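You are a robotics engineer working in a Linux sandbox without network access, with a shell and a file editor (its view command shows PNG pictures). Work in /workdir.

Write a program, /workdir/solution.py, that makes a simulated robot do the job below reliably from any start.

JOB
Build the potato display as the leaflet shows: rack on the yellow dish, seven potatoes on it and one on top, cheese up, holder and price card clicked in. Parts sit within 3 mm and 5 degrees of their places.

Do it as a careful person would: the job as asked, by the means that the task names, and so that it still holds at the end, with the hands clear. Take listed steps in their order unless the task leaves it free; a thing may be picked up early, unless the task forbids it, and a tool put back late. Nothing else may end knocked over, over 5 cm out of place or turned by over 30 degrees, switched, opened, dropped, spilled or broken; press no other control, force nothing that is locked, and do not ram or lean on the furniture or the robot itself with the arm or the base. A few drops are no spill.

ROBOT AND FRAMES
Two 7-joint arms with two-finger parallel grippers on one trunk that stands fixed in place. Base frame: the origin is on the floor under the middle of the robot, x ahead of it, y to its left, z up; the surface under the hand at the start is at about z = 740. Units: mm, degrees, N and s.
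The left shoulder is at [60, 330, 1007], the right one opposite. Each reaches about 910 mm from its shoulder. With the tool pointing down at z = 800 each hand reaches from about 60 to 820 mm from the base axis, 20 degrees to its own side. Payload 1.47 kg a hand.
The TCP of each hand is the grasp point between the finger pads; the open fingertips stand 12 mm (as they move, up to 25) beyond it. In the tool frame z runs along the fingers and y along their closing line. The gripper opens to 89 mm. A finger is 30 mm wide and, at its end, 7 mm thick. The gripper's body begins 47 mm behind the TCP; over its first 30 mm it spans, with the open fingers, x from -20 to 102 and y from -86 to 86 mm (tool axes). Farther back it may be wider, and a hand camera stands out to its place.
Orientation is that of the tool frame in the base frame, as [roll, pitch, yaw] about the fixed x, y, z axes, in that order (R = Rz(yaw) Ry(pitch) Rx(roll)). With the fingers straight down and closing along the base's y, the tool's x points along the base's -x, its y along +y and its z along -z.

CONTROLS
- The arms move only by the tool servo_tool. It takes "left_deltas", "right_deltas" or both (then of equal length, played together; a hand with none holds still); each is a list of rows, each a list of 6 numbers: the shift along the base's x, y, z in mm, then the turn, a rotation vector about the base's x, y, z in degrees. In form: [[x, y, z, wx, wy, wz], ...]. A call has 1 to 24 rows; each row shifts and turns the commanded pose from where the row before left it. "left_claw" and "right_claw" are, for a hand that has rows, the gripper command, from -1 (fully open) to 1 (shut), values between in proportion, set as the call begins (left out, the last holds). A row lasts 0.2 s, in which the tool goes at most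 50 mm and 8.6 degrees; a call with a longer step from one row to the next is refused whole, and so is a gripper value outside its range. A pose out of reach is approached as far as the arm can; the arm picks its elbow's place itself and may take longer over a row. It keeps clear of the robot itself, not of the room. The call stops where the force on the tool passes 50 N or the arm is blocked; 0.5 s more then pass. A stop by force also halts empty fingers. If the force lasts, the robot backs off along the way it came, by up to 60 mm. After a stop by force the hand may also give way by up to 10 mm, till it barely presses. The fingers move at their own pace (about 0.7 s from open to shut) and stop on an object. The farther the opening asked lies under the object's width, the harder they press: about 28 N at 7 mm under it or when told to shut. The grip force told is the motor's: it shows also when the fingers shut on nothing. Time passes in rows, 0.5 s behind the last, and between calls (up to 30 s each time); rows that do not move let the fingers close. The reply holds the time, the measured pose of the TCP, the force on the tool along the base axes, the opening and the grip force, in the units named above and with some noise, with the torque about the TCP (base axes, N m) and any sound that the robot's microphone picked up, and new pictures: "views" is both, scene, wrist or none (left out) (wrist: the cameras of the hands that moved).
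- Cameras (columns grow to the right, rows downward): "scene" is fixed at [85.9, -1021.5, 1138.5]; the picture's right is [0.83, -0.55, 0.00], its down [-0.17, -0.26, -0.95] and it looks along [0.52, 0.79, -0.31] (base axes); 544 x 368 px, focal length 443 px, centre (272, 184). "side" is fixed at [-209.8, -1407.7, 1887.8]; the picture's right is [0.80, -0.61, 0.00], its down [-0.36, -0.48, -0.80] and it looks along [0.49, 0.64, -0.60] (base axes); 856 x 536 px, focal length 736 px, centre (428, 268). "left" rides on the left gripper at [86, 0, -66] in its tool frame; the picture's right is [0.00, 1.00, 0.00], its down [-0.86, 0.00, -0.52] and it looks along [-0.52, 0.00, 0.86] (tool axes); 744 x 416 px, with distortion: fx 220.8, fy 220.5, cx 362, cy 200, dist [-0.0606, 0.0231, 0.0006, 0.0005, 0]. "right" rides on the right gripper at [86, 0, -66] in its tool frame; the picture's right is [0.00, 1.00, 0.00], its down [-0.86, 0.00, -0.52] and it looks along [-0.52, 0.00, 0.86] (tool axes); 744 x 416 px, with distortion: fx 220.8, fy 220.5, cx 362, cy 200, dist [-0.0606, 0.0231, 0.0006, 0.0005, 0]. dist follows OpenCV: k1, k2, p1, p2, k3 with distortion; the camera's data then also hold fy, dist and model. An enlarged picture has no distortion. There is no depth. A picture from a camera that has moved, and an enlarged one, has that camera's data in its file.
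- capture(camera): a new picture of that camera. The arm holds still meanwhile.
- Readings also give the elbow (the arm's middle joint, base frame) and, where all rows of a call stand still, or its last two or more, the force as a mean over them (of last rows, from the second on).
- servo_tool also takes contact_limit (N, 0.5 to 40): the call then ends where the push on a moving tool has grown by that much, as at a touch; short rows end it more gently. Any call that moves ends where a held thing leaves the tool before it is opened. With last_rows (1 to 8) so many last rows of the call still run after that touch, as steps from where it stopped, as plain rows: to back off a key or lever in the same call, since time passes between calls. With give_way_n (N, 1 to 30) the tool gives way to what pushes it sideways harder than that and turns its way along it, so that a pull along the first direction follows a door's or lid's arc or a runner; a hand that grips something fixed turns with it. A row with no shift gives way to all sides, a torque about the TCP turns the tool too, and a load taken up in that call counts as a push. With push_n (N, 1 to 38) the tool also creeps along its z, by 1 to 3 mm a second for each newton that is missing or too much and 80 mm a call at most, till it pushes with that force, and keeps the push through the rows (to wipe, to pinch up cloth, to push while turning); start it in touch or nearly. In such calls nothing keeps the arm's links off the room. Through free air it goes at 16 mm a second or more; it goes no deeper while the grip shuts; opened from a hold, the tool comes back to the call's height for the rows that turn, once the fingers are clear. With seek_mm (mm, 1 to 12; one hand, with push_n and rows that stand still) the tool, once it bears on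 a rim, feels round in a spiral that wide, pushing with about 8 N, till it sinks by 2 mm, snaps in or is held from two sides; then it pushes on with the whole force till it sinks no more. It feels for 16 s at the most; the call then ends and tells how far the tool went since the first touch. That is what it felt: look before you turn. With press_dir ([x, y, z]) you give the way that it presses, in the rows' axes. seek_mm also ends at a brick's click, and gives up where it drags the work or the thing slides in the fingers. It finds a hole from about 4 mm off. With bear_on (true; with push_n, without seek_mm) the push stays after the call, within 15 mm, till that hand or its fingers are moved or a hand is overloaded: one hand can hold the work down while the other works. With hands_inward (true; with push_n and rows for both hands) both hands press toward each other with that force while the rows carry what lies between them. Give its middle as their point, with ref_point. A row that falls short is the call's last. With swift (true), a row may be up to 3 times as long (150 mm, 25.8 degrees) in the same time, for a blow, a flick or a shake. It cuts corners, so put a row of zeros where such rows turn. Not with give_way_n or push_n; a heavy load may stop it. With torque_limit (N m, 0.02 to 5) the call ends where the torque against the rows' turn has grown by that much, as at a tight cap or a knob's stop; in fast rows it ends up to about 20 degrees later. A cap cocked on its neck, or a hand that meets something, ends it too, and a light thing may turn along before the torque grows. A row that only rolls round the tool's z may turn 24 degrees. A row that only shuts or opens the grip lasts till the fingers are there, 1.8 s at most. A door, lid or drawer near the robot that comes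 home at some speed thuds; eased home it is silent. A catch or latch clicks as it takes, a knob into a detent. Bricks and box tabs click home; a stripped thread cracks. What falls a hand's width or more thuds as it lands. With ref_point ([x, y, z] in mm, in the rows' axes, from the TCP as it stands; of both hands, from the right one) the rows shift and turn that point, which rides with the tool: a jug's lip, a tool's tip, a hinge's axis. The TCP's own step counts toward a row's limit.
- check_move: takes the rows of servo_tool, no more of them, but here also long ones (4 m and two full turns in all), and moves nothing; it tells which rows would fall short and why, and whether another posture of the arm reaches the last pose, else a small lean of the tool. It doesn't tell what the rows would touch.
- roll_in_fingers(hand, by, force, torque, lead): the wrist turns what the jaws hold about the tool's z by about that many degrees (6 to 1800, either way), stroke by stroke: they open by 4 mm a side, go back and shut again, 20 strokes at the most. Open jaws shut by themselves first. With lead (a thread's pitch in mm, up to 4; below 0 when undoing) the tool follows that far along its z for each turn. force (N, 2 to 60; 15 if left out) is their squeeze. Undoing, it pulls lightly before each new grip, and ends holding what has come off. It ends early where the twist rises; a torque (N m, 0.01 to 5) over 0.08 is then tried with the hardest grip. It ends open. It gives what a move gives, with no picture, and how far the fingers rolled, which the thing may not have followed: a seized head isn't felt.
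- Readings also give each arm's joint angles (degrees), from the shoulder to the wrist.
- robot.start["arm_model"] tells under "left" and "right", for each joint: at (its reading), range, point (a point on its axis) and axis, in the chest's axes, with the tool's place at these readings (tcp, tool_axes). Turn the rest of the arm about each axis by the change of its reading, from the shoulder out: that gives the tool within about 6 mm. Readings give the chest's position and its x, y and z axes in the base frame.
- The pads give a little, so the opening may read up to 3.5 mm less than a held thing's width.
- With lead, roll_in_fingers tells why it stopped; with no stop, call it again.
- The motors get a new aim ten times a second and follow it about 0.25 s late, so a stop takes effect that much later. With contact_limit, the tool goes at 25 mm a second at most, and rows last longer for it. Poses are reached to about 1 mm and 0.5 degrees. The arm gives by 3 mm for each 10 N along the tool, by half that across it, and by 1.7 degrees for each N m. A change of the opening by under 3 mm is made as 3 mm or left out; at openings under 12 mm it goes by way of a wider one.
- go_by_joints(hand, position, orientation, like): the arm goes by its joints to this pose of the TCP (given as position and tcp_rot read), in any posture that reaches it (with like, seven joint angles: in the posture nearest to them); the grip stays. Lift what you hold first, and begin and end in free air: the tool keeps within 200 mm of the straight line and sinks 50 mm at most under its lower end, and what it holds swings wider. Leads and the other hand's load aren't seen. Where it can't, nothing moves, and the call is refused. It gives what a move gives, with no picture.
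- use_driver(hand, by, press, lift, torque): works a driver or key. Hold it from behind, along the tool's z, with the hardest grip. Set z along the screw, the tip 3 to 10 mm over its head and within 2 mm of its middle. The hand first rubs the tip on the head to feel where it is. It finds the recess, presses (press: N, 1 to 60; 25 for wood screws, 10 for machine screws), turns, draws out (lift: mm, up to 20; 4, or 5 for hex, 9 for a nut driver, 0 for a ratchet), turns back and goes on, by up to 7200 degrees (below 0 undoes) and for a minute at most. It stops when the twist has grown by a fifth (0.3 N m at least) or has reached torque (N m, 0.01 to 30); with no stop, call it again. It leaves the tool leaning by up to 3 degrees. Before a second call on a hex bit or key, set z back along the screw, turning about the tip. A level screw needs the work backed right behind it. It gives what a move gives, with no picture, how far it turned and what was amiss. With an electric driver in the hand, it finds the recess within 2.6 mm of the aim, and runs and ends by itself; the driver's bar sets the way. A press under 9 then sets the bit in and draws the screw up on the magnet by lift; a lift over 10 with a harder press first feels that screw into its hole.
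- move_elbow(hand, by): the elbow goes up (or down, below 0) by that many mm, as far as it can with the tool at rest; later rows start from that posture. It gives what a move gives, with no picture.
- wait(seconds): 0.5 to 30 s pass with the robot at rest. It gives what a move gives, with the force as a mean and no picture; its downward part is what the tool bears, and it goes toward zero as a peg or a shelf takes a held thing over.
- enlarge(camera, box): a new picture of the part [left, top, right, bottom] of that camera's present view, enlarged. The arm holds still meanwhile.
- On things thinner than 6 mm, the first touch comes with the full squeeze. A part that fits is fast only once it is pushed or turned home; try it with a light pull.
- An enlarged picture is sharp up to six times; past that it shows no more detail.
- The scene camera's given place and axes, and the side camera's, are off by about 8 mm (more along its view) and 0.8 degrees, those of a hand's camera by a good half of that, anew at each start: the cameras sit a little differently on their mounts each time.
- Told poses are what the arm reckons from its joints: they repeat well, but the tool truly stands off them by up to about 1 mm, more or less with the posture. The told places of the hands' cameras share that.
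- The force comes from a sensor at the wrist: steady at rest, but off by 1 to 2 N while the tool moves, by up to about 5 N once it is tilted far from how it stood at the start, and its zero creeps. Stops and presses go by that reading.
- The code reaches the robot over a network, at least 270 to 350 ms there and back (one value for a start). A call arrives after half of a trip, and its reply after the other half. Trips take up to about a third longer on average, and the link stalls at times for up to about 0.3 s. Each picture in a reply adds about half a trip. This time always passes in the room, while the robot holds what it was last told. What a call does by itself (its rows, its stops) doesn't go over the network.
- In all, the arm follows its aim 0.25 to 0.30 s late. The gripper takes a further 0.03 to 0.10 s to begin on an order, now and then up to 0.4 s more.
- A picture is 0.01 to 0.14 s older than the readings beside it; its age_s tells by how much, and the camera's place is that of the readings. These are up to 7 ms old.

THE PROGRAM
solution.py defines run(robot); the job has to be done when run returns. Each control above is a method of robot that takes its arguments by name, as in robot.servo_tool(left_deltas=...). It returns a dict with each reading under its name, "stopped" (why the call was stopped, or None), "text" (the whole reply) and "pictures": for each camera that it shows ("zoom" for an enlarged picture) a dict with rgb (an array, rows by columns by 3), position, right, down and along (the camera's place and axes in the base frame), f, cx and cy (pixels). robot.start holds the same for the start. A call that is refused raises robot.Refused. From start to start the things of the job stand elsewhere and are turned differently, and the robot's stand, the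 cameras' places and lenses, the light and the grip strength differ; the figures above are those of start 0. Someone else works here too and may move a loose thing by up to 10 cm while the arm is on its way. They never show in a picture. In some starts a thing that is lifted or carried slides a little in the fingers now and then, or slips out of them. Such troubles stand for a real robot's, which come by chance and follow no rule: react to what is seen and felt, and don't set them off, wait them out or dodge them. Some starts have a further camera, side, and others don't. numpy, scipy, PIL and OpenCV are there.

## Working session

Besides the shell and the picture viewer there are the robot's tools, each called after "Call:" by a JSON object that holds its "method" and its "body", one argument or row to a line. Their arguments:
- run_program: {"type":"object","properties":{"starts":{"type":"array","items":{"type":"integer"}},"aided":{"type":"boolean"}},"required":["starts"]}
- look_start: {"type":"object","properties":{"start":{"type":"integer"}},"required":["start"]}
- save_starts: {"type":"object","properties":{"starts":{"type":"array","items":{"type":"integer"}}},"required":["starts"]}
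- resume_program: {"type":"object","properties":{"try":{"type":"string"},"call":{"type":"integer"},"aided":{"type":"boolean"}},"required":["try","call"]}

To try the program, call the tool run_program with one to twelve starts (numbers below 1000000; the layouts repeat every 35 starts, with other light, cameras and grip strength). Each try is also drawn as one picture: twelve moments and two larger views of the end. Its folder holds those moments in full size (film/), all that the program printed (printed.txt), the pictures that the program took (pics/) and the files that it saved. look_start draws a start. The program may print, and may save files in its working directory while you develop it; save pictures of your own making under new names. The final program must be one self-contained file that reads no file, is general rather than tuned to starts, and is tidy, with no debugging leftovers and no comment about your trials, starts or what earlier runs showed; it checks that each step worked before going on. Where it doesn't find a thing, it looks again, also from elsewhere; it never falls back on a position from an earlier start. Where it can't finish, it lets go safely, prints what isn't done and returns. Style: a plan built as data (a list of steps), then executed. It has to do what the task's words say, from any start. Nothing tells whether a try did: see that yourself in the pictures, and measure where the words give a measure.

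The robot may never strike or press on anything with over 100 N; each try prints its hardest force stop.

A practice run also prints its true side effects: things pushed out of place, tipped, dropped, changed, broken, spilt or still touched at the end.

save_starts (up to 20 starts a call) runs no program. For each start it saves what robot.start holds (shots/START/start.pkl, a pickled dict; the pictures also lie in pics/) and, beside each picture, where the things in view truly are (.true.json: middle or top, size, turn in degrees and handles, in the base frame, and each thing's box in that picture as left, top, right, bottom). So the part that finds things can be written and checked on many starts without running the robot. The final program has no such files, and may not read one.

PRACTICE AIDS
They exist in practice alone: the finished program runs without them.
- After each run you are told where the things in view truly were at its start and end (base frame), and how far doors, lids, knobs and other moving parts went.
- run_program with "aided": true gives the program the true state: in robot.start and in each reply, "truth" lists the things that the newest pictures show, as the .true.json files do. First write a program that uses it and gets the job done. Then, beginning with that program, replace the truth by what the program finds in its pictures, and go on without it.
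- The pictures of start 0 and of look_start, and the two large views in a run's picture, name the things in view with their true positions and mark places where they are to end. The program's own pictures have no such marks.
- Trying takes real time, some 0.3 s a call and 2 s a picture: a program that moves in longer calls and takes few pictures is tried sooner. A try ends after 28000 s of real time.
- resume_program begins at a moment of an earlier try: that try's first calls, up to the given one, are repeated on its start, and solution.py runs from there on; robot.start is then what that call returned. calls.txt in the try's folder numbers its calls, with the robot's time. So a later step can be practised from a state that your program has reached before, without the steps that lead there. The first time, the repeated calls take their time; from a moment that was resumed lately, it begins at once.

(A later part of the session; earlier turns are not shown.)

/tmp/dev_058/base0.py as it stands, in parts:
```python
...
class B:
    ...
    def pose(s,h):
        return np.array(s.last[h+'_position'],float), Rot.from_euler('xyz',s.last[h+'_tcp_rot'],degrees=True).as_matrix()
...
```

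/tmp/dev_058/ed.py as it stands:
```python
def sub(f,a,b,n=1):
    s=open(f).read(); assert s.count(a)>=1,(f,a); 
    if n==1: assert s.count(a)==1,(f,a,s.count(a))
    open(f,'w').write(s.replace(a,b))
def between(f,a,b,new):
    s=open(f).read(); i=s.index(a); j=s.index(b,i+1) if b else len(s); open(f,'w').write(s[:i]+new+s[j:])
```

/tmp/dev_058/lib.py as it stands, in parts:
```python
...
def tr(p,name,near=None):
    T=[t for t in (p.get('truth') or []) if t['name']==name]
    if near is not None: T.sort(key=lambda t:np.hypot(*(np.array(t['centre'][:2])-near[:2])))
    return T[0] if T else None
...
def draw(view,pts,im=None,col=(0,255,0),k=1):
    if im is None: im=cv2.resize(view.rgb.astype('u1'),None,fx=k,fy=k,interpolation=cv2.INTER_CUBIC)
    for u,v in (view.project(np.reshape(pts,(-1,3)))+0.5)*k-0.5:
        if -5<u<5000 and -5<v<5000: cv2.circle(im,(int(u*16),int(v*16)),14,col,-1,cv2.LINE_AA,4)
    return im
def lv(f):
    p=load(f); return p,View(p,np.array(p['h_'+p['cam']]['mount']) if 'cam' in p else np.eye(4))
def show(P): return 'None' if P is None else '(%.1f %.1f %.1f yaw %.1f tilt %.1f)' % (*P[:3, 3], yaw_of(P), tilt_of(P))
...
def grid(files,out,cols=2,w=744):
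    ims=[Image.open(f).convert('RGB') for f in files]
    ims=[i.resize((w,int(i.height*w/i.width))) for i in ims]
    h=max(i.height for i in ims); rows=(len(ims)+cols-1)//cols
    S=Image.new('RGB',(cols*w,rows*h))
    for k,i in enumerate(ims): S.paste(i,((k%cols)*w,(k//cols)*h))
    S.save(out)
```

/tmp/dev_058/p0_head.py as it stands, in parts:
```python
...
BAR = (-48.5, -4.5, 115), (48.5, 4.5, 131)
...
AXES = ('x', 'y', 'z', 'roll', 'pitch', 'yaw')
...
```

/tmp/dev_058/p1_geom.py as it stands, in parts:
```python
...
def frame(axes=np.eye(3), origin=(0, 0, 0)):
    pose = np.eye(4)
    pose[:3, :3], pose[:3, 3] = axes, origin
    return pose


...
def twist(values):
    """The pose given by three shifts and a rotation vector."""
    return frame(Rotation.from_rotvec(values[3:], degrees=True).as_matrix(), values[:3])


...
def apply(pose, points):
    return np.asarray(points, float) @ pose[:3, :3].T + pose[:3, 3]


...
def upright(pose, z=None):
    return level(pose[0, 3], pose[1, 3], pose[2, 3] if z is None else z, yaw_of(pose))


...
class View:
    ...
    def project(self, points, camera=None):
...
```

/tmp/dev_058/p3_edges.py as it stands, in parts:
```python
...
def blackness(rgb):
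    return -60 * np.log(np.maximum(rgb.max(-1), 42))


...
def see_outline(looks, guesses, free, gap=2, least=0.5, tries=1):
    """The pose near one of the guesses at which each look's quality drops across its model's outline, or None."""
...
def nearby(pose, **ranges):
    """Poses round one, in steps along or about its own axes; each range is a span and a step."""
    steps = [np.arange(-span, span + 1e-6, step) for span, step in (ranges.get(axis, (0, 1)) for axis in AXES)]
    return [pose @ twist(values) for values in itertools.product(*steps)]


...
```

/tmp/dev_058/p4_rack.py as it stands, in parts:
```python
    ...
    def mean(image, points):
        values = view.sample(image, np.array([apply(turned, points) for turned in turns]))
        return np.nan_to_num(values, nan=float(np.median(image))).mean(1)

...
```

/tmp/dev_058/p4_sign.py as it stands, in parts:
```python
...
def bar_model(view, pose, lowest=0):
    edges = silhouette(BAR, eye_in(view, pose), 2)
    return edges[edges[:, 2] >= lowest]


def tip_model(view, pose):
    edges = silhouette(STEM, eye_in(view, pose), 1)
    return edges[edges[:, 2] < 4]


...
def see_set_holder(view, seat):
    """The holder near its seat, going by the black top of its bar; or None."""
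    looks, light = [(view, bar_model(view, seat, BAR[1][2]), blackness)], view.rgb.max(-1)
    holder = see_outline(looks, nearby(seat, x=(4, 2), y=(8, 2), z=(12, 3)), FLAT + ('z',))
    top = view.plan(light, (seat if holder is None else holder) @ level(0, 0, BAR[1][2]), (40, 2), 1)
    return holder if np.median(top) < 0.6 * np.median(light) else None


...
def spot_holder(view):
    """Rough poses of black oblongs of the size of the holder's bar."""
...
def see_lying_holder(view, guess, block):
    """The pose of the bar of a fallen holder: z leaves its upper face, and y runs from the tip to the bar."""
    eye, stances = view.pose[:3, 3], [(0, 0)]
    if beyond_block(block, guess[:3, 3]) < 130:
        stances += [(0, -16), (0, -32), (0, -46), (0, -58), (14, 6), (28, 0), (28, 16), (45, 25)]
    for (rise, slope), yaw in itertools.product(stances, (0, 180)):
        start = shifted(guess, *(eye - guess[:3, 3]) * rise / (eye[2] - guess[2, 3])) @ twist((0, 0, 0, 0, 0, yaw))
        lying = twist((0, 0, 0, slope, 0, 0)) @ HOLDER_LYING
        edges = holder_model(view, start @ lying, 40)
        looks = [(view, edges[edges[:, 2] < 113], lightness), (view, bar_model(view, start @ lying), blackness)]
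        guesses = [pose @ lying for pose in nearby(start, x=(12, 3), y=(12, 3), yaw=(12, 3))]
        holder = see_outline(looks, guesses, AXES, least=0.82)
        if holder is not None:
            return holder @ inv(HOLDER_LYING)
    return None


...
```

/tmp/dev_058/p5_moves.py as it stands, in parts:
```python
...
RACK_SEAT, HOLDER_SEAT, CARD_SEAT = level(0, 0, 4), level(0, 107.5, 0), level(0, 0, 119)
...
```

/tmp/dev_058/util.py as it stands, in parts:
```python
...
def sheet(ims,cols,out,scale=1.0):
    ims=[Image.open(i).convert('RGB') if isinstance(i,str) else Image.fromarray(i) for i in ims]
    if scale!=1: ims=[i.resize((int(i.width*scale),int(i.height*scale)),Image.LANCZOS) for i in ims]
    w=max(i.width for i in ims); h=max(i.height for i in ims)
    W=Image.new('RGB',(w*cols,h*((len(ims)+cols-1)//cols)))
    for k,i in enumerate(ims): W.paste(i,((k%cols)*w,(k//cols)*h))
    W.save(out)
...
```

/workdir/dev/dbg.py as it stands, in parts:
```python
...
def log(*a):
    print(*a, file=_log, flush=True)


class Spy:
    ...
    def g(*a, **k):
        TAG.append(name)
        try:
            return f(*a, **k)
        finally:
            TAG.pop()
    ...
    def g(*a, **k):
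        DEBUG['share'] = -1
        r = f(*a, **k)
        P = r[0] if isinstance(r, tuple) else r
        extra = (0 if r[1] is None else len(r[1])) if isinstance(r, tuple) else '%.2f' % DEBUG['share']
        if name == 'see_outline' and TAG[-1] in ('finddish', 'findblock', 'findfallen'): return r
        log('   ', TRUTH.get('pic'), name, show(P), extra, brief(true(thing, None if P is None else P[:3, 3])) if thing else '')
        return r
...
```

View /tmp/g.png

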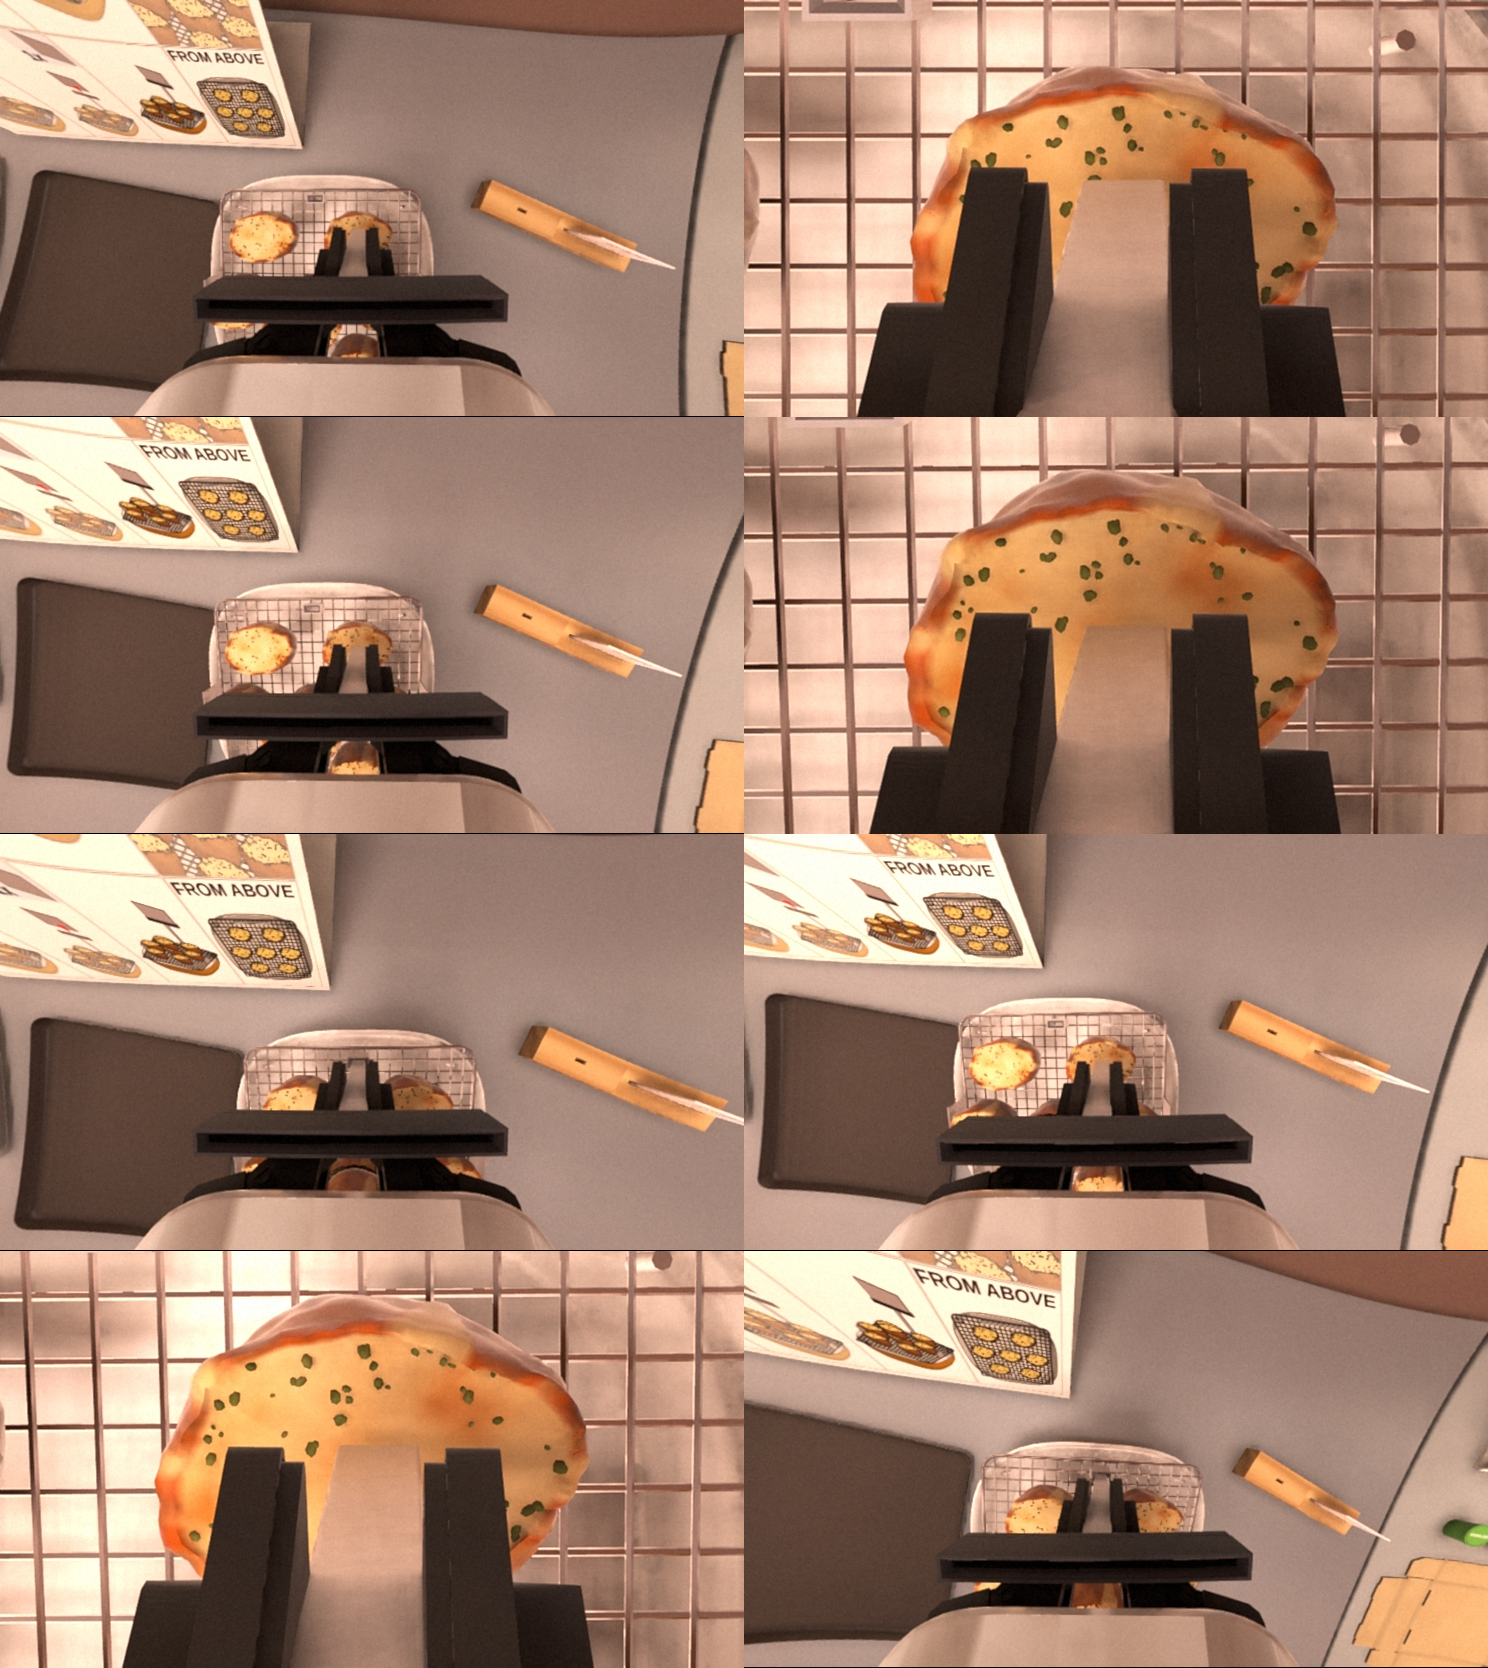

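```bash
cd /workdir/dev; grep -h "in hand holder" ../runs/0[45]*/log.txt | sed 's/.*\[//; s/\]//' | python3 -c "
import sys,numpy as np
np.set_printoptions(suppress=True,linewidth=170,precision=2)
A=np.array([[float(x) for x in l.split(',')] for l in sys.stdin]); print(A.shape); print(np.percentile(A,[0,5,25,50,75,95,100],axis=0))
print(A[np.abs(A).max(1)>2.5])"; grep -n "in hand" dbg.py; cat p5_moves.py | sed -n 1,60p
```

```text
(148, 6)
[[ -3.4   -5.4  -11.7   -3.5   -4.7   -5.3 ]
 [ -0.76  -3.43  -5.1   -1.29  -0.7   -0.86]
 [ -0.23  -0.6   -0.3   -0.    -0.1   -0.3 ]
 [  0.     0.9    0.1    0.8    0.1   -0.1 ]
 [  0.2    2.62   0.72   1.73   0.3    0.1 ]
 [  0.8   15.52   3.07   8.4    0.7    0.7 ]
 [  6.6   17.3    7.5   11.1    7.7    2.6 ]]
[[  0.2   3.3  -3.3   2.1   0.3   0.1]
 [  0.1   2.6  -4.    1.9   0.5  -0.3]
 [ -0.2   1.3  -5.1   0.8   0.2  -0.1]
 [ -0.1   2.8   0.5   2.1   0.6  -0.5]
 [  0.8  -1.6  -3.4   0.2   0.4  -0.3]
 [  0.1   3.   -0.7   1.2   0.2   0.1]
 [ -0.4   2.6   0.6   2.1   0.   -0.4]
 [ -0.5  -1.1  -9.2  -0.6  -0.2   0.7]
 [ -0.5  -3.8  -0.6  -2.8   0.3  -0.3]
 [  0.1  -3.6  -4.7  -3.5  -0.4   0.1]
 [ -0.    2.6  -0.7   1.6   0.1   0.4]
 [  6.6  17.3   2.5  10.6  -4.7   2.1]
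 [  4.3   5.2   2.1   2.7  -2.6   2.6]
 [  2.6   8.    1.4   3.4  -1.6   0.5]
 [  0.4   2.7  -2.    1.2   0.2  -0.5]
 [  0.1  15.8   2.2  10.2  -0.5   0.9]
 [  1.   15.9   7.5  11.1   2.6  -3.5]
 [ -0.2  13.6   1.8   8.1   0.2   0. ]
 [ -0.7  -0.2   3.4   0.4   0.7  -0. ]
 [ -1.4   3.5   1.1   1.8   1.1  -0.9]
 [ -1.    8.8   0.6   4.    0.7  -1.1]
 [ -1.5   8.7   0.5   3.8   1.4  -1.6]
 [ -0.   -2.7  -0.2  -0.6   0.2  -0.3]
 [ -3.4  16.6   1.3  10.3   2.4  -1.3]
 [  2.8  -1.5   0.5  -0.5  -2.    1.2]
 [  0.4   1.3   3.1   0.4  -0.5   0.3]
 [  0.5  -4.    0.7  -1.6   0.2  -0.3]
 [ -0.3  15.    1.7  10.5   0.   -0.1]
 [  0.5  11.4   3.7   8.5  -0.9   0.8]
 [ -0.5  15.8   6.    8.1   0.6  -0.8]
 [ -0.3   0.7  -5.1   0.9   0.7  -0.2]
 [  0.5  17.1   2.4   8.2   0.1  -4.3]
 [ -1.4  16.6   2.   10.    1.2  -0.7]
 [  1.4   2.7   1.    1.7  -1.1   0.5]
 [  0.    9.8   1.9   5.1  -0.1   0.3]
 [  0.5  10.    3.    4.9   0.3  -0.3]
 [  0.3  12.1   0.9   5.5   0.7  -1. ]
 [  0.4  -3.5  -2.3  -1.7  -0.1  -0.4]
 [ -0.7  -3.1  -0.4  -0.8   0.5  -0.6]
 [ -0.1  16.1   1.9  10.5   0.1   0.2]
 [ -0.2   1.3   4.4   1.   -0.2   0.5]
 [ -0.4   2.1   3.7   1.7  -0.    0. ]
 [ -0.2   3.6  -0.6   1.6   0.1   0.4]
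 [ -0.2   3.   -0.7   1.5  -0.    0.5]
 [ -0.1   3.3  -0.3   1.9   0.1  -0.4]
 [ -0.2  -3.8   1.2  -1.   -0.1   0.1]
 [ -0.2  -4.8  -8.2  -2.4   0.1  -0.1]
 [  0.4  -4.1   0.   -1.4  -0.    0. ]
 [ -0.3   0.5  -5.1   0.2   0.    0.4]
 [  0.1  -3.3   0.7  -1.   -0.3  -0.4]
 [ -0.2   2.9  -0.2   1.9   0.2  -0.3]
 [  0.1  -3.3   0.2  -1.7   0.1  -0.4]
 [  0.    3.5  -0.3   2.    0.3  -0.3]
 [  0.1   3.2  -0.7   1.3   0.3  -0.1]
 [ -0.6  -5.4  -9.8  -3.4   0.6   0.3]
 [ -0.3   4.2  -6.3   3.    0.2  -0.1]
 [  0.2   4.    0.4   1.9   0.3  -0.4]
 [ -0.6   3.4   0.4   1.8   0.4  -0.3]
 [ -0.2   2.7   0.6   1.7   0.2  -0.1]
 [  0.2   5.3   6.5   5.5  -0.2   0.4]
 [ -0.5  -0.7 -11.7   5.3   7.7  -5.3]
 [  0.2   2.9   0.7   2.   -0.    0.1]
 [  0.2  -1.9  -8.6  -0.5  -0.   -0.2]
 [ -0.7   2.8  -0.    1.8   0.4  -0.4]
 [ -0.8  -1.8  -4.3  -0.9   0.2  -0.1]]
134:    log('    in hand', name, six(inv(before) @ self.load))


# ---------------------------------------------------------------- grips and ways of sliding things

RACK_SEAT, HOLDER_SEAT, CARD_SEAT = level(0, 0, 4), level(0, 107.5, 0), level(0, 0, 119)
BLOCK_ENDS = [(x, y, 0) for x in (-115, 115) for y in (-22, 22)]
ROUND_BLOCK = [(x, y, TABLE_Z - BLOCK_Z) for x in (-180, 180) for y in (-87, 87)]
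BLOCK_AND_HAND = outline(loop([(-115, 22, 0), (115, 22, 0), (115, -22, 0),
                               (86, -80, 0), (-86, -80, 0), (-115, -22, 0)]), 25)
BLOCK_GYRATION = 68
Grip = collections.namedtuple('Grip', 'hand spin tilt width')
PARKING = {'left': tool((400, 400, 1080), 0, 10), 'right': tool((440, -420, 1080), 0, 10)}


def tab_grip(rack, tab, side):
    return rack @ tool((tab * RACK_HALF, 0, 30), side * 90)


def stands(potato):
    return tilt_of(potato) < 30


def stance(potato):
    """A level pose at a potato's grip point; x runs along the potato or, if it has fallen, the way its cheese looks."""
    heading = yaw_of(potato) if stands(potato) else np.degrees(np.arctan2(potato[1, 2], potato[0, 2]))
    return level(*apply(potato, POTATO_GRIP), heading)


def potato_grips(potato, left, right):
    """Ways to take a potato, the best first: hand, turn from the potato's stance, tilt and opening."""
    if stands(potato):
        ways = [(hand, spins, tilt, width) for spins, width in (((0, 180), 65), ((90, 270), 82), ((45, 135, 225, 315), 80))
                for hand, tilt in ((right, 0), (left, 0), (left, 20), (right, 20), (left, 35))]
    else:
        holds = [(0, -10), (0, 10), (180, 0), (180, 25)] if tilt_of(potato) < 120 else [(0, -20)]
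        ways = [(hand, (spin,), tilt, 86) for spin, tilt in holds for hand in (right, left)]
    for hand, spins, tilt, width in ways:
        for spin in sorted(spins, key=lambda spin: hand.wrist_turn(stance(potato) @ tool((0, 0, 0), spin))):
            yield Grip(hand, spin, tilt, width)


def clear_of(potatoes, points):
    """Whether all points lie a little outside the outlines of those potatoes that reach up to them."""
    return all(norm(apply(inv(stance(potato)), points)[:, :2] / POTATO_HALF, axis=1).min() > 1.12
               for potato in potatoes if potato[2, 3] > points[:, 2].min() - 20)


def stem_grip(holder, tilt):
    return upright(holder) @ tool((0, -8, 86), 90, tilt)


def card_grip(card, tilt):
    return card @ tool((0, 0, 73), 180, tilt)


def arc(start, end, stride):
    """Level poses after the start up to the end, every step like the one before, as a pushed thing goes."""
    gap = inv(start) @ end
    count = int(np.ceil(max(1, norm(gap[:2, 3]) / stride, abs(yaw_of(gap)) / 4)))
    spin = yaw_of(gap) / count
```

```bash
cd /workdir/dev; cat > /tmp/h1.py <<'E'
from lib import *
R='../runs/058_start250/'
ims=[]
for a,b,c in ((130,131,132),(136,137,138)):
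    pw,w=lv(glob.glob(R+f'{a}_*.json')[0]); pz,z=lv(glob.glob(R+f'{b}_*.json')[0]); pn,_=lv(glob.glob(R+f'{c}_*.json')[0])
    h=pw['h_right']; T=frame(Rotation.from_euler('xyz',h['rot'],degrees=True).as_matrix(),h['tcp'])
    old=T@np.array(h['load']); new=T@np.array(pn['h_right']['load'])
    im=draw(w,apply(old,bar_model(w,old)[:,:3]),None,(0,255,255),2); im=draw(w,apply(new,bar_model(w,new)[:,:3]),im,(0,255,0),2)
    ims.append(im[440:800,280:1200])
    im=draw(z,apply(old,tip_model(z,old)[:,:3]),None,(0,255,255),1); im=draw(z,apply(new,tip_model(z,new)[:,:3]),im,(0,255,0),1)
    ims.append(im[40:400,200:560])
sheet([np.concatenate(ims[:2],1),np.concatenate(ims[2:],1)],1,'/tmp/g.png')
E
./py /tmp/h1.py
```

```text
(no output)
```

View /tmp/g.png

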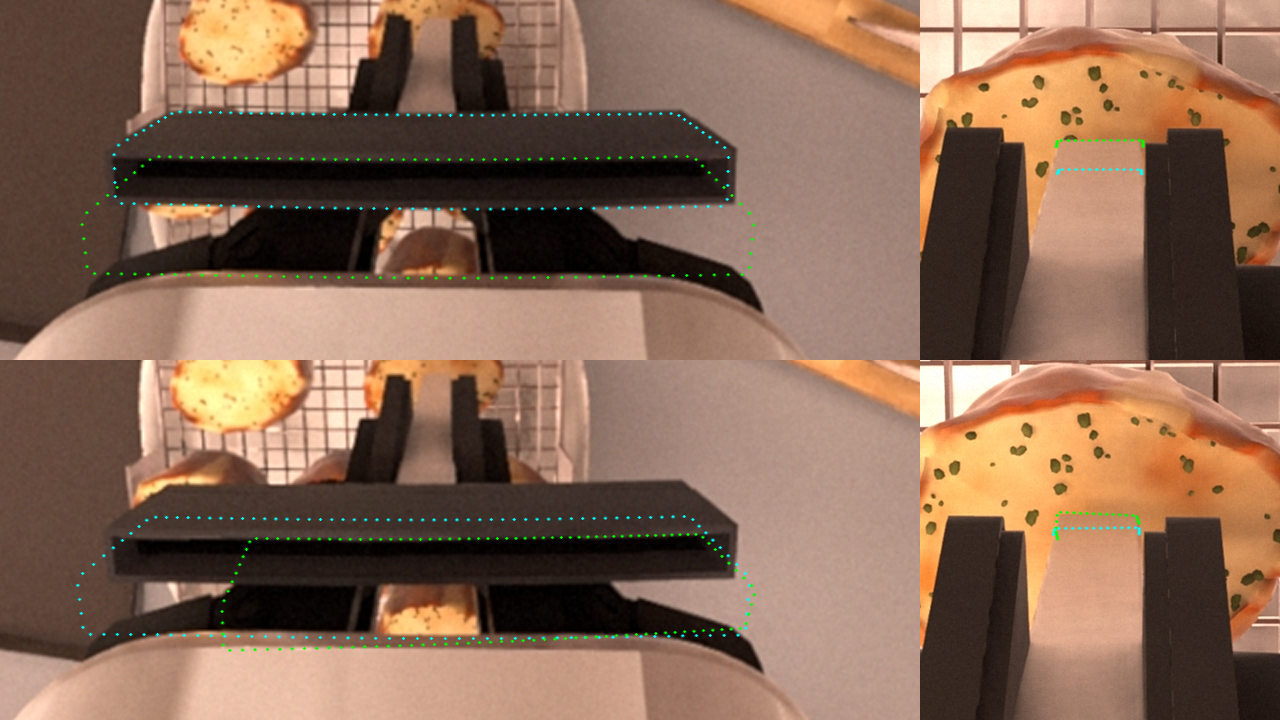

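```bash
cd /workdir/dev; cat > /tmp/h2.py <<'E'
from lib import *
import pickle
D=[]
for run in sorted(glob.glob('../runs/04[3469]_*')+glob.glob('../runs/05[3578]_*')):
    fs=sorted(glob.glob(run+'/*lineupholder_r?.json'))
    if len(fs)<3: continue
    pw,w=lv(fs[0]); pn,_=lv(fs[2]); h=pw['h_right']; T=frame(Rotation.from_euler('xyz',h['rot'],degrees=True).as_matrix(),h['tcp'])
    new=T@np.array(pn['h_right']['load'])
    if 'start250' in run and '058' in run: new=T@np.array(h['load'])
    L=cv2.GaussianBlur(w.rgb.max(-1),(0,0),1)
    m=np.zeros(L.shape,'u1'); cv2.fillConvexPoly(m,cv2.convexHull(w.project(apply(new,list(itertools.product(*zip(*BAR))))).astype('i4')),1)
    m=cv2.erode(m,np.ones((7,7)))
    D.append((run[8:],*np.percentile(L[m>0],[5,50,95]),np.median(L),np.percentile(L,15),np.percentile(L,25)))
A=np.array([d[1:] for d in D]); print(len(A)); print(np.percentile(A,[0,10,50,90,100],axis=0))
print('bar95/med',np.percentile(A[:,2]/A[:,3],[0,10,50,90,100])); print('bar50/med',np.percentile(A[:,1]/A[:,3],[0,10,50,90,100])); print('bar95/p25',np.percentile(A[:,2]/A[:,5],[0,10,50,90,100]))
for d in sorted(D,key=lambda d:-d[3])[:8]: print(d[0],np.array(d[1:]))
R='../runs/058_start250/'
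grid([glob.glob(R+f'{n}_*.png')[0] for n in (148,149,150,158)],'/tmp/g.png',2,600)
E
./py /tmp/h2.py; grep -n "blackness" p[0-9]*.py
```

```text
82
[[  1.84  25.71  43.34 101.57  47.32  63.32]
 [  2.69  35.26  48.96 111.37  52.5   68.35]
 [  3.53  41.09  59.69 128.46  68.52  81.12]
 [  4.97  47.53  69.9  144.38  83.79 107.73]
 [  8.07  58.   112.72 165.79  94.74 131.11]]
bar95/med [0.39 0.41 0.45 0.52 0.69]
bar50/med [0.21 0.28 0.33 0.35 0.38]
bar95/p25 [0.55 0.61 0.7  0.81 0.89]
057_start250 [  8.07  35.37 112.72 165.79  94.74 131.11]
049_start221 [  6.71  38.02  99.9  144.12  85.83 119.05]
058_start265 [  5.    36.29  87.12 152.6   83.85 124.56]
046_start218 [  4.97  55.8   81.   154.44  85.03 108.08]
053_start94 [  4.92  35.71  72.4  147.12  74.14 121.46]
057_start247 [  5.69  58.    71.18 161.96  93.57 100.34]
058_start261 [  3.46  36.19  70.29 138.46  81.17 101.88]
053_start64 [  5.16  51.72  70.15 152.4   86.98 103.26]
p3_edges.py:40:def blackness(rgb):
p4_sign.py:101:    looks, light = [(view, bar_model(view, seat, BAR[1][2]), blackness)], view.rgb.max(-1)
p4_sign.py:140:        looks = [(view, edges[edges[:, 2] < 113], lightness), (view, bar_model(view, start @ lying), blackness)]
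p6_job.py:616:            looks = [(wide, bar_model(wide, expected), blackness), (close, tip_model(close, expected), greyness)]
p6_job.py:622:            look = wide, bar_model(wide, expected), blackness
```

View /tmp/g.png

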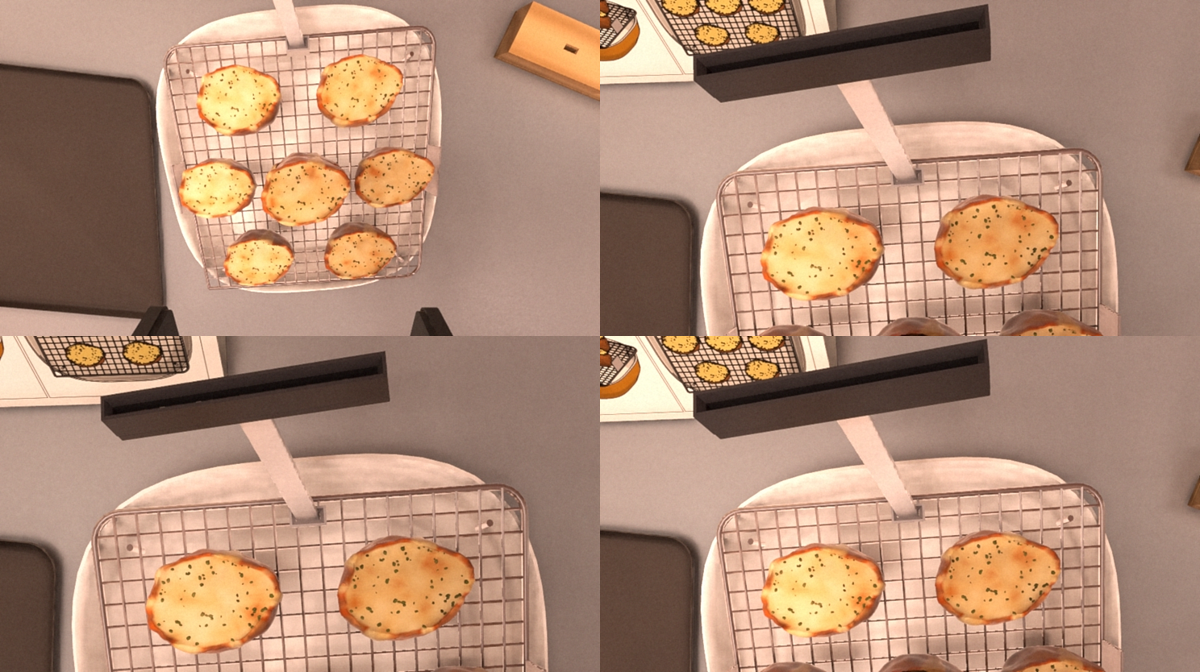

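```bash
cd /workdir/dev; for f in ../runs/0[45]*/log.txt; do s=$(grep -c "snap" $f); k=$(grep -c "first touch" $f); d=$(grep -c "^DONE.*clicked in" $f); echo "$s $k $d"; done | sort | uniq -c; grep -l "first touch" ../runs/0[45]*/log.txt; grep -h "snap" ../runs/058_start26[0-2]/log.txt | cut -c1-260
```

```text
      9 0 0 0
      1 0 2 0
      8 1 0 0
      2 1 0 1
      1 2 0 0
      2 2 0 1
     72 2 0 2
      1 2 2 1
../runs/046_start217/log.txt
../runs/058_start250/log.txt
    ! #645 clickin 968s r [723.9, -199.1, 901.7] [-1.9, -1.6, 8.5] 12.2 [4, 27, 8, 104, -23, 19, 27] heard: snap
    ! #705 clickin 1052s r [731.7, -198.0, 1008.0] [-0.1, -1.7, 7.9] 1.9 [-20, 53, 31, 52, 30, 83, -97] heard: snap
    ! #667 clickin 970s r [626.1, -234.7, 909.7] [-2.2, -1.1, 7.5] 12.1 [-2, 10, 13, 125, -40, 21, 58] heard: snap
    ! #727 clickin 1056s r [632.9, -236.9, 1007.5] [-1.1, -0.2, 4.7] 1.9 [-6, 15, 8, 95, 25, 65, -86] heard: snap
    ! #649 clickin 983s r [694.5, -199.5, 900.9] [-1.2, -1.7, 6.3] 12.1 [-6, 24, 19, 109, -28, 22, 28] heard: snap
    ! #694 clickin 1057s r [705.0, -199.8, 1006.7] [0.1, -1.0, 6.8] 2.0 [0, 40, 4, 57, 23, 84, -93] heard: snap
```

```bash
cd /workdir/dev; cat > /tmp/h3.py <<'E'
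from lib import *
import lib, collections
rng=np.random.default_rng(0)
def B(view,k):
    floor=42 if k==0 else k*np.median(view.rgb.max(-1))
    return lambda rgb: -60*np.log(np.maximum(rgb.max(-1),floor))
SH=[0]; _f=lib.fit_outline
def ff(*a):
    r=_f(*a); SH[0]=r[1]; return r
lib.fit_outline=ff
def six(M): return np.r_[M[:3,3],Rotation.from_matrix(M[:3,:3]).as_rotvec(degrees=True)]
def fit(w,z,T,load,k):
    exp=T@load
    looks=[(w,bar_model(w,exp),B(w,k)),(z,tip_model(z,exp),greyness)]
    P=see_outline(looks,[p@load for p in nearby(T,x=(6,1.5),z=(6,1.5),pitch=(10,1))],AXES,least=0.0)
    return P,SH[0]
R=collections.defaultdict(list); N=[]
for run in sorted(glob.glob('../runs/04[3469]_*')+glob.glob('../runs/05[3578]_*')):
    fs=sorted(glob.glob(run+'/*lineupholder_r?.json'))
    if len(fs)<3: continue
    pw,w=lv(fs[0]); pz,z=lv(fs[1]); pn,_=lv(fs[2]); h=pw['h_right']; T=frame(Rotation.from_euler('xyz',h['rot'],degrees=True).as_matrix(),h['tcp'])
    load=np.array(h['load']); used=T@np.array(pn['h_right']['load'])
    ref,s=fit(w,z,T,load,0.5)
    N.append(run[8:])
    d=six(inv(used)@ref)
    if np.abs(d).max()>1: print(run[8:],'differs',d,s,six(inv(T@load)@ref))
    for trial in range(2):
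        l2=twist((*rng.uniform(-5,5,1),0,*rng.uniform(-5,5,1),0,rng.uniform(-8,8),0))@inv(T)@ref
        for k in (0,0.4,0.45,0.5,0.55):
            P,s=fit(w,z,T,l2,k); R[k].append((*(six(inv(ref)@P) if P is not None else [99]*6),s))
for k in R:
    A=np.array(R[k]); bad=np.abs(A[:,:6]).max(1)>1.5
    print(k,'bad',bad.sum(),'of',len(A),'sd',A[~bad,:6].std(0),'mean',A[~bad,:6].mean(0),'share',np.percentile(A[~bad,6],[0,10,50]),[(N[i//2],round(A[i,6],2)) for i in np.where(bad)[0]][:8])
E
time ./py /tmp/h3.py
```

```text
058_start250 differs [-0.25 -1.2  -4.74 -3.8   0.27 -0.08] 0.7428571428571429 [-0.04  4.53  1.68  1.66  0.02  0.34]
0 bad 2 of 164 sd [0.02 0.03 0.18 0.03 0.11 0.12] mean [-0.01 -0.1  -0.47  0.05  0.19 -0.21] share [0.71 0.75 0.79] [('057_start250', np.float64(0.71)), ('058_start250', np.float64(0.74))]
0.4 bad 0 of 164 sd [0.01 0.02 0.14 0.02 0.09 0.09] mean [-0.01 -0.06 -0.28  0.04  0.11 -0.12] share [0.71 0.75 0.79] []
0.45 bad 0 of 164 sd [0.01 0.01 0.08 0.01 0.05 0.05] mean [-0.   -0.03 -0.13  0.02  0.04 -0.04] share [0.71 0.74 0.78] []
0.5 bad 0 of 164 sd [0.   0.   0.01 0.   0.   0.  ] mean [-0.  0.  0. -0. -0.  0.] share [0.65 0.71 0.76] []
0.55 bad 0 of 164 sd [0.01 0.02 0.17 0.03 0.1  0.08] mean [-0.    0.   -0.04 -0.    0.07 -0.05] share [0.61 0.65 0.71] []
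real	2m28.447s
user	2m18.321s
sys	0m11.071s
```

```bash
cd /workdir/dev; cat > /tmp/h4.py <<'E'
from lib import *
import lib, collections, pickle, sys
SH=[0]; _f=lib.fit_outline
def ff(*a):
    r=_f(*a); SH[0]=r[1]; return r
lib.fit_outline=ff
out={}
for f in sorted(glob.glob('../runs/0[45]*/*holdersits_rz.json')):
    p,v=lv(f); seat=upright(np.array(p['job']['rack']))@HOLDER_SEAT
    P=see_set_holder(v,seat); out[f]=(P if P is None else (inv(seat)@P),SH[0])
for f in sorted(glob.glob('../runs/0[2345]*/*findfallen_rz.json')):
    p,v=lv(f); t=tr(p,'card holder')
    if t is None or t['centre'][2]>790 or 'block' not in p['job']: continue
    prev=sorted(g for g in glob.glob(f.rsplit('/',1)[0]+'/*findfallen_rw.json') if g<f)
    G=spot_holder(v) or (prev and spot_holder(lv(prev[-1])[1]))
    G=[g for g in G if np.hypot(*(g[:2,3]-t['centre'][:2]))<90]
    if not G: continue
    out[f]=(see_lying_holder(v,G[0],np.array(p['job']['block'])),SH[0])
pickle.dump(out,open(sys.argv[1],'wb')); print(len(out))
E
./py /tmp/h4.py /tmp/old.pkl
python3 - <<'E'
from ed import sub
sub('p3_edges.py','''def blackness(rgb):
    return -60 * np.log(np.maximum(rgb.max(-1), 42))
''','''def blackness(view):
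    """A quality that is highest on all that is as dark as the holder's bar, so that the slot in it makes no edge."""
    floor = 0.45 * np.median(view.rgb.max(-1))
    return lambda rgb: -60 * np.log(np.maximum(rgb.max(-1), floor))
''')
sub('p4_sign.py','BAR[1][2]), blackness)], view','BAR[1][2]), blackness(view))], view')
sub('p4_sign.py','''        looks = [(view, edges[edges[:, 2] < 113], lightness), (view, bar_model(view, start @ lying), blackness)]''','''        looks = [(view, edges[edges[:, 2] < 113], lightness), (view, bar_model(view, start @ lying), blackness(view))]''')
sub('p6_job.py','''(wide, bar_model(wide, expected), blackness), (close''','''(wide, bar_model(wide, expected), blackness(wide)), (close''')
sub('p6_job.py','''look = wide, bar_model(wide, expected), blackness
''','''look = wide, bar_model(wide, expected), blackness(wide)
''')
E
cat py; ./py /tmp/h4.py /tmp/new.pkl; cat > /tmp/h5.py <<'E'
from lib import *
import pickle
a,b=(pickle.load(open(f'/tmp/{n}.pkl','rb')) for n in ('old','new'))
for key in ('holdersits','findfallen'):
    K=[k for k in a if key in k]; both=[k for k in K if a[k][0] is not None and b[k][0] is not None]
    print(key,len(K),len(both),'shares',np.percentile([a[k][1] for k in both],[0,10,50]),np.percentile([b[k][1] for k in both],[0,10,50]))
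    print(' diff',np.percentile([norm(a[k][0][:3,3]-b[k][0][:3,3]) for k in both],[50,90,100]))
    if key=='holdersits':
        for d in (a,b): A=np.array([d[k][0][:3,3] for k in both]); print(np.percentile(A,[0,5,50,95,100],axis=0).T)
    for k in K:
        if (a[k][0] is None)!=(b[k][0] is None): print(k,show(a[k][0]),a[k][1],show(b[k][0]),b[k][1])
E
./py /tmp/h5.py
```

```text
122
#!/bin/sh
cd /workdir/dev; PYTHONPATH=/workdir/dev:$PYTHONPATH exec python3 "$@"
122
holdersits 89 77 shares [1. 1. 1.] [1. 1. 1.]
 diff [0.07 0.15 0.21]
[[-1.92 -1.16 -0.26  0.32  0.76]
 [-0.69 -0.04  1.06  1.77  1.98]
 [-0.52 -0.15  0.41  1.21  9.26]]
[[-1.91 -1.15 -0.25  0.34  0.78]
 [-0.74 -0.05  1.07  1.74  2.01]
 [-0.37  0.01  0.52  1.23  9.31]]
findfallen 33 30 shares [0.89 0.95 1.  ] [0.88 0.91 1.  ]
 diff [0.79 1.85 6.21]
../runs/037_start70/010_findfallen_rz.json (517.1 -638.8 742.9 yaw -120.0 tilt 1.4) 1.0 None 0.7065868263473054
../runs/037_start70/022_findfallen_rz.json (440.3 -638.8 743.1 yaw -120.4 tilt 1.1) 1.0 None 0.7844311377245509
```

```bash
cd /workdir/dev; python3 - <<'E'
from ed import sub
sub('p3_edges.py','''def blackness(view):
    """A quality that is highest on all that is as dark as the holder's bar, so that the slot in it makes no edge."""
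    floor = 0.45 * np.median(view.rgb.max(-1))
''','''def blackness(view, part=0.45):
    """A quality that is highest on all that is as dark as the holder's bar, so that the slot in it makes no edge."""
    floor = part * np.median(view.rgb.max(-1))
''')
sub('p4_sign.py','''        looks = [(view, edges[edges[:, 2] < 113], lightness), (view, bar_model(view, start @ lying), blackness(view))]''','''        looks = [(view, edges[edges[:, 2] < 113], lightness), (view, bar_model(view, start @ lying), black)]''')
sub('p4_sign.py','''    eye, stances = view.pose[:3, 3], [(0, 0)]''','''    eye, black, stances = view.pose[:3, 3], blackness(view, 0.28), [(0, 0)]''')
E
./py /tmp/h4.py /tmp/new.pkl; ./py /tmp/h5.py | tail -4; ./py -c "
from lib import *
grid(['../runs/037_start70/010_findfallen_rz.png','../runs/037_start70/022_findfallen_rz.png'],'/tmp/g.png',2,500)"
```

```text
122
 [-0.74 -0.05  1.07  1.74  2.01]
 [-0.37  0.01  0.52  1.23  9.31]]
findfallen 33 32 shares [0.89 0.95 1.  ] [0.89 0.95 1.  ]
 diff [0.01 0.14 1.17]
```

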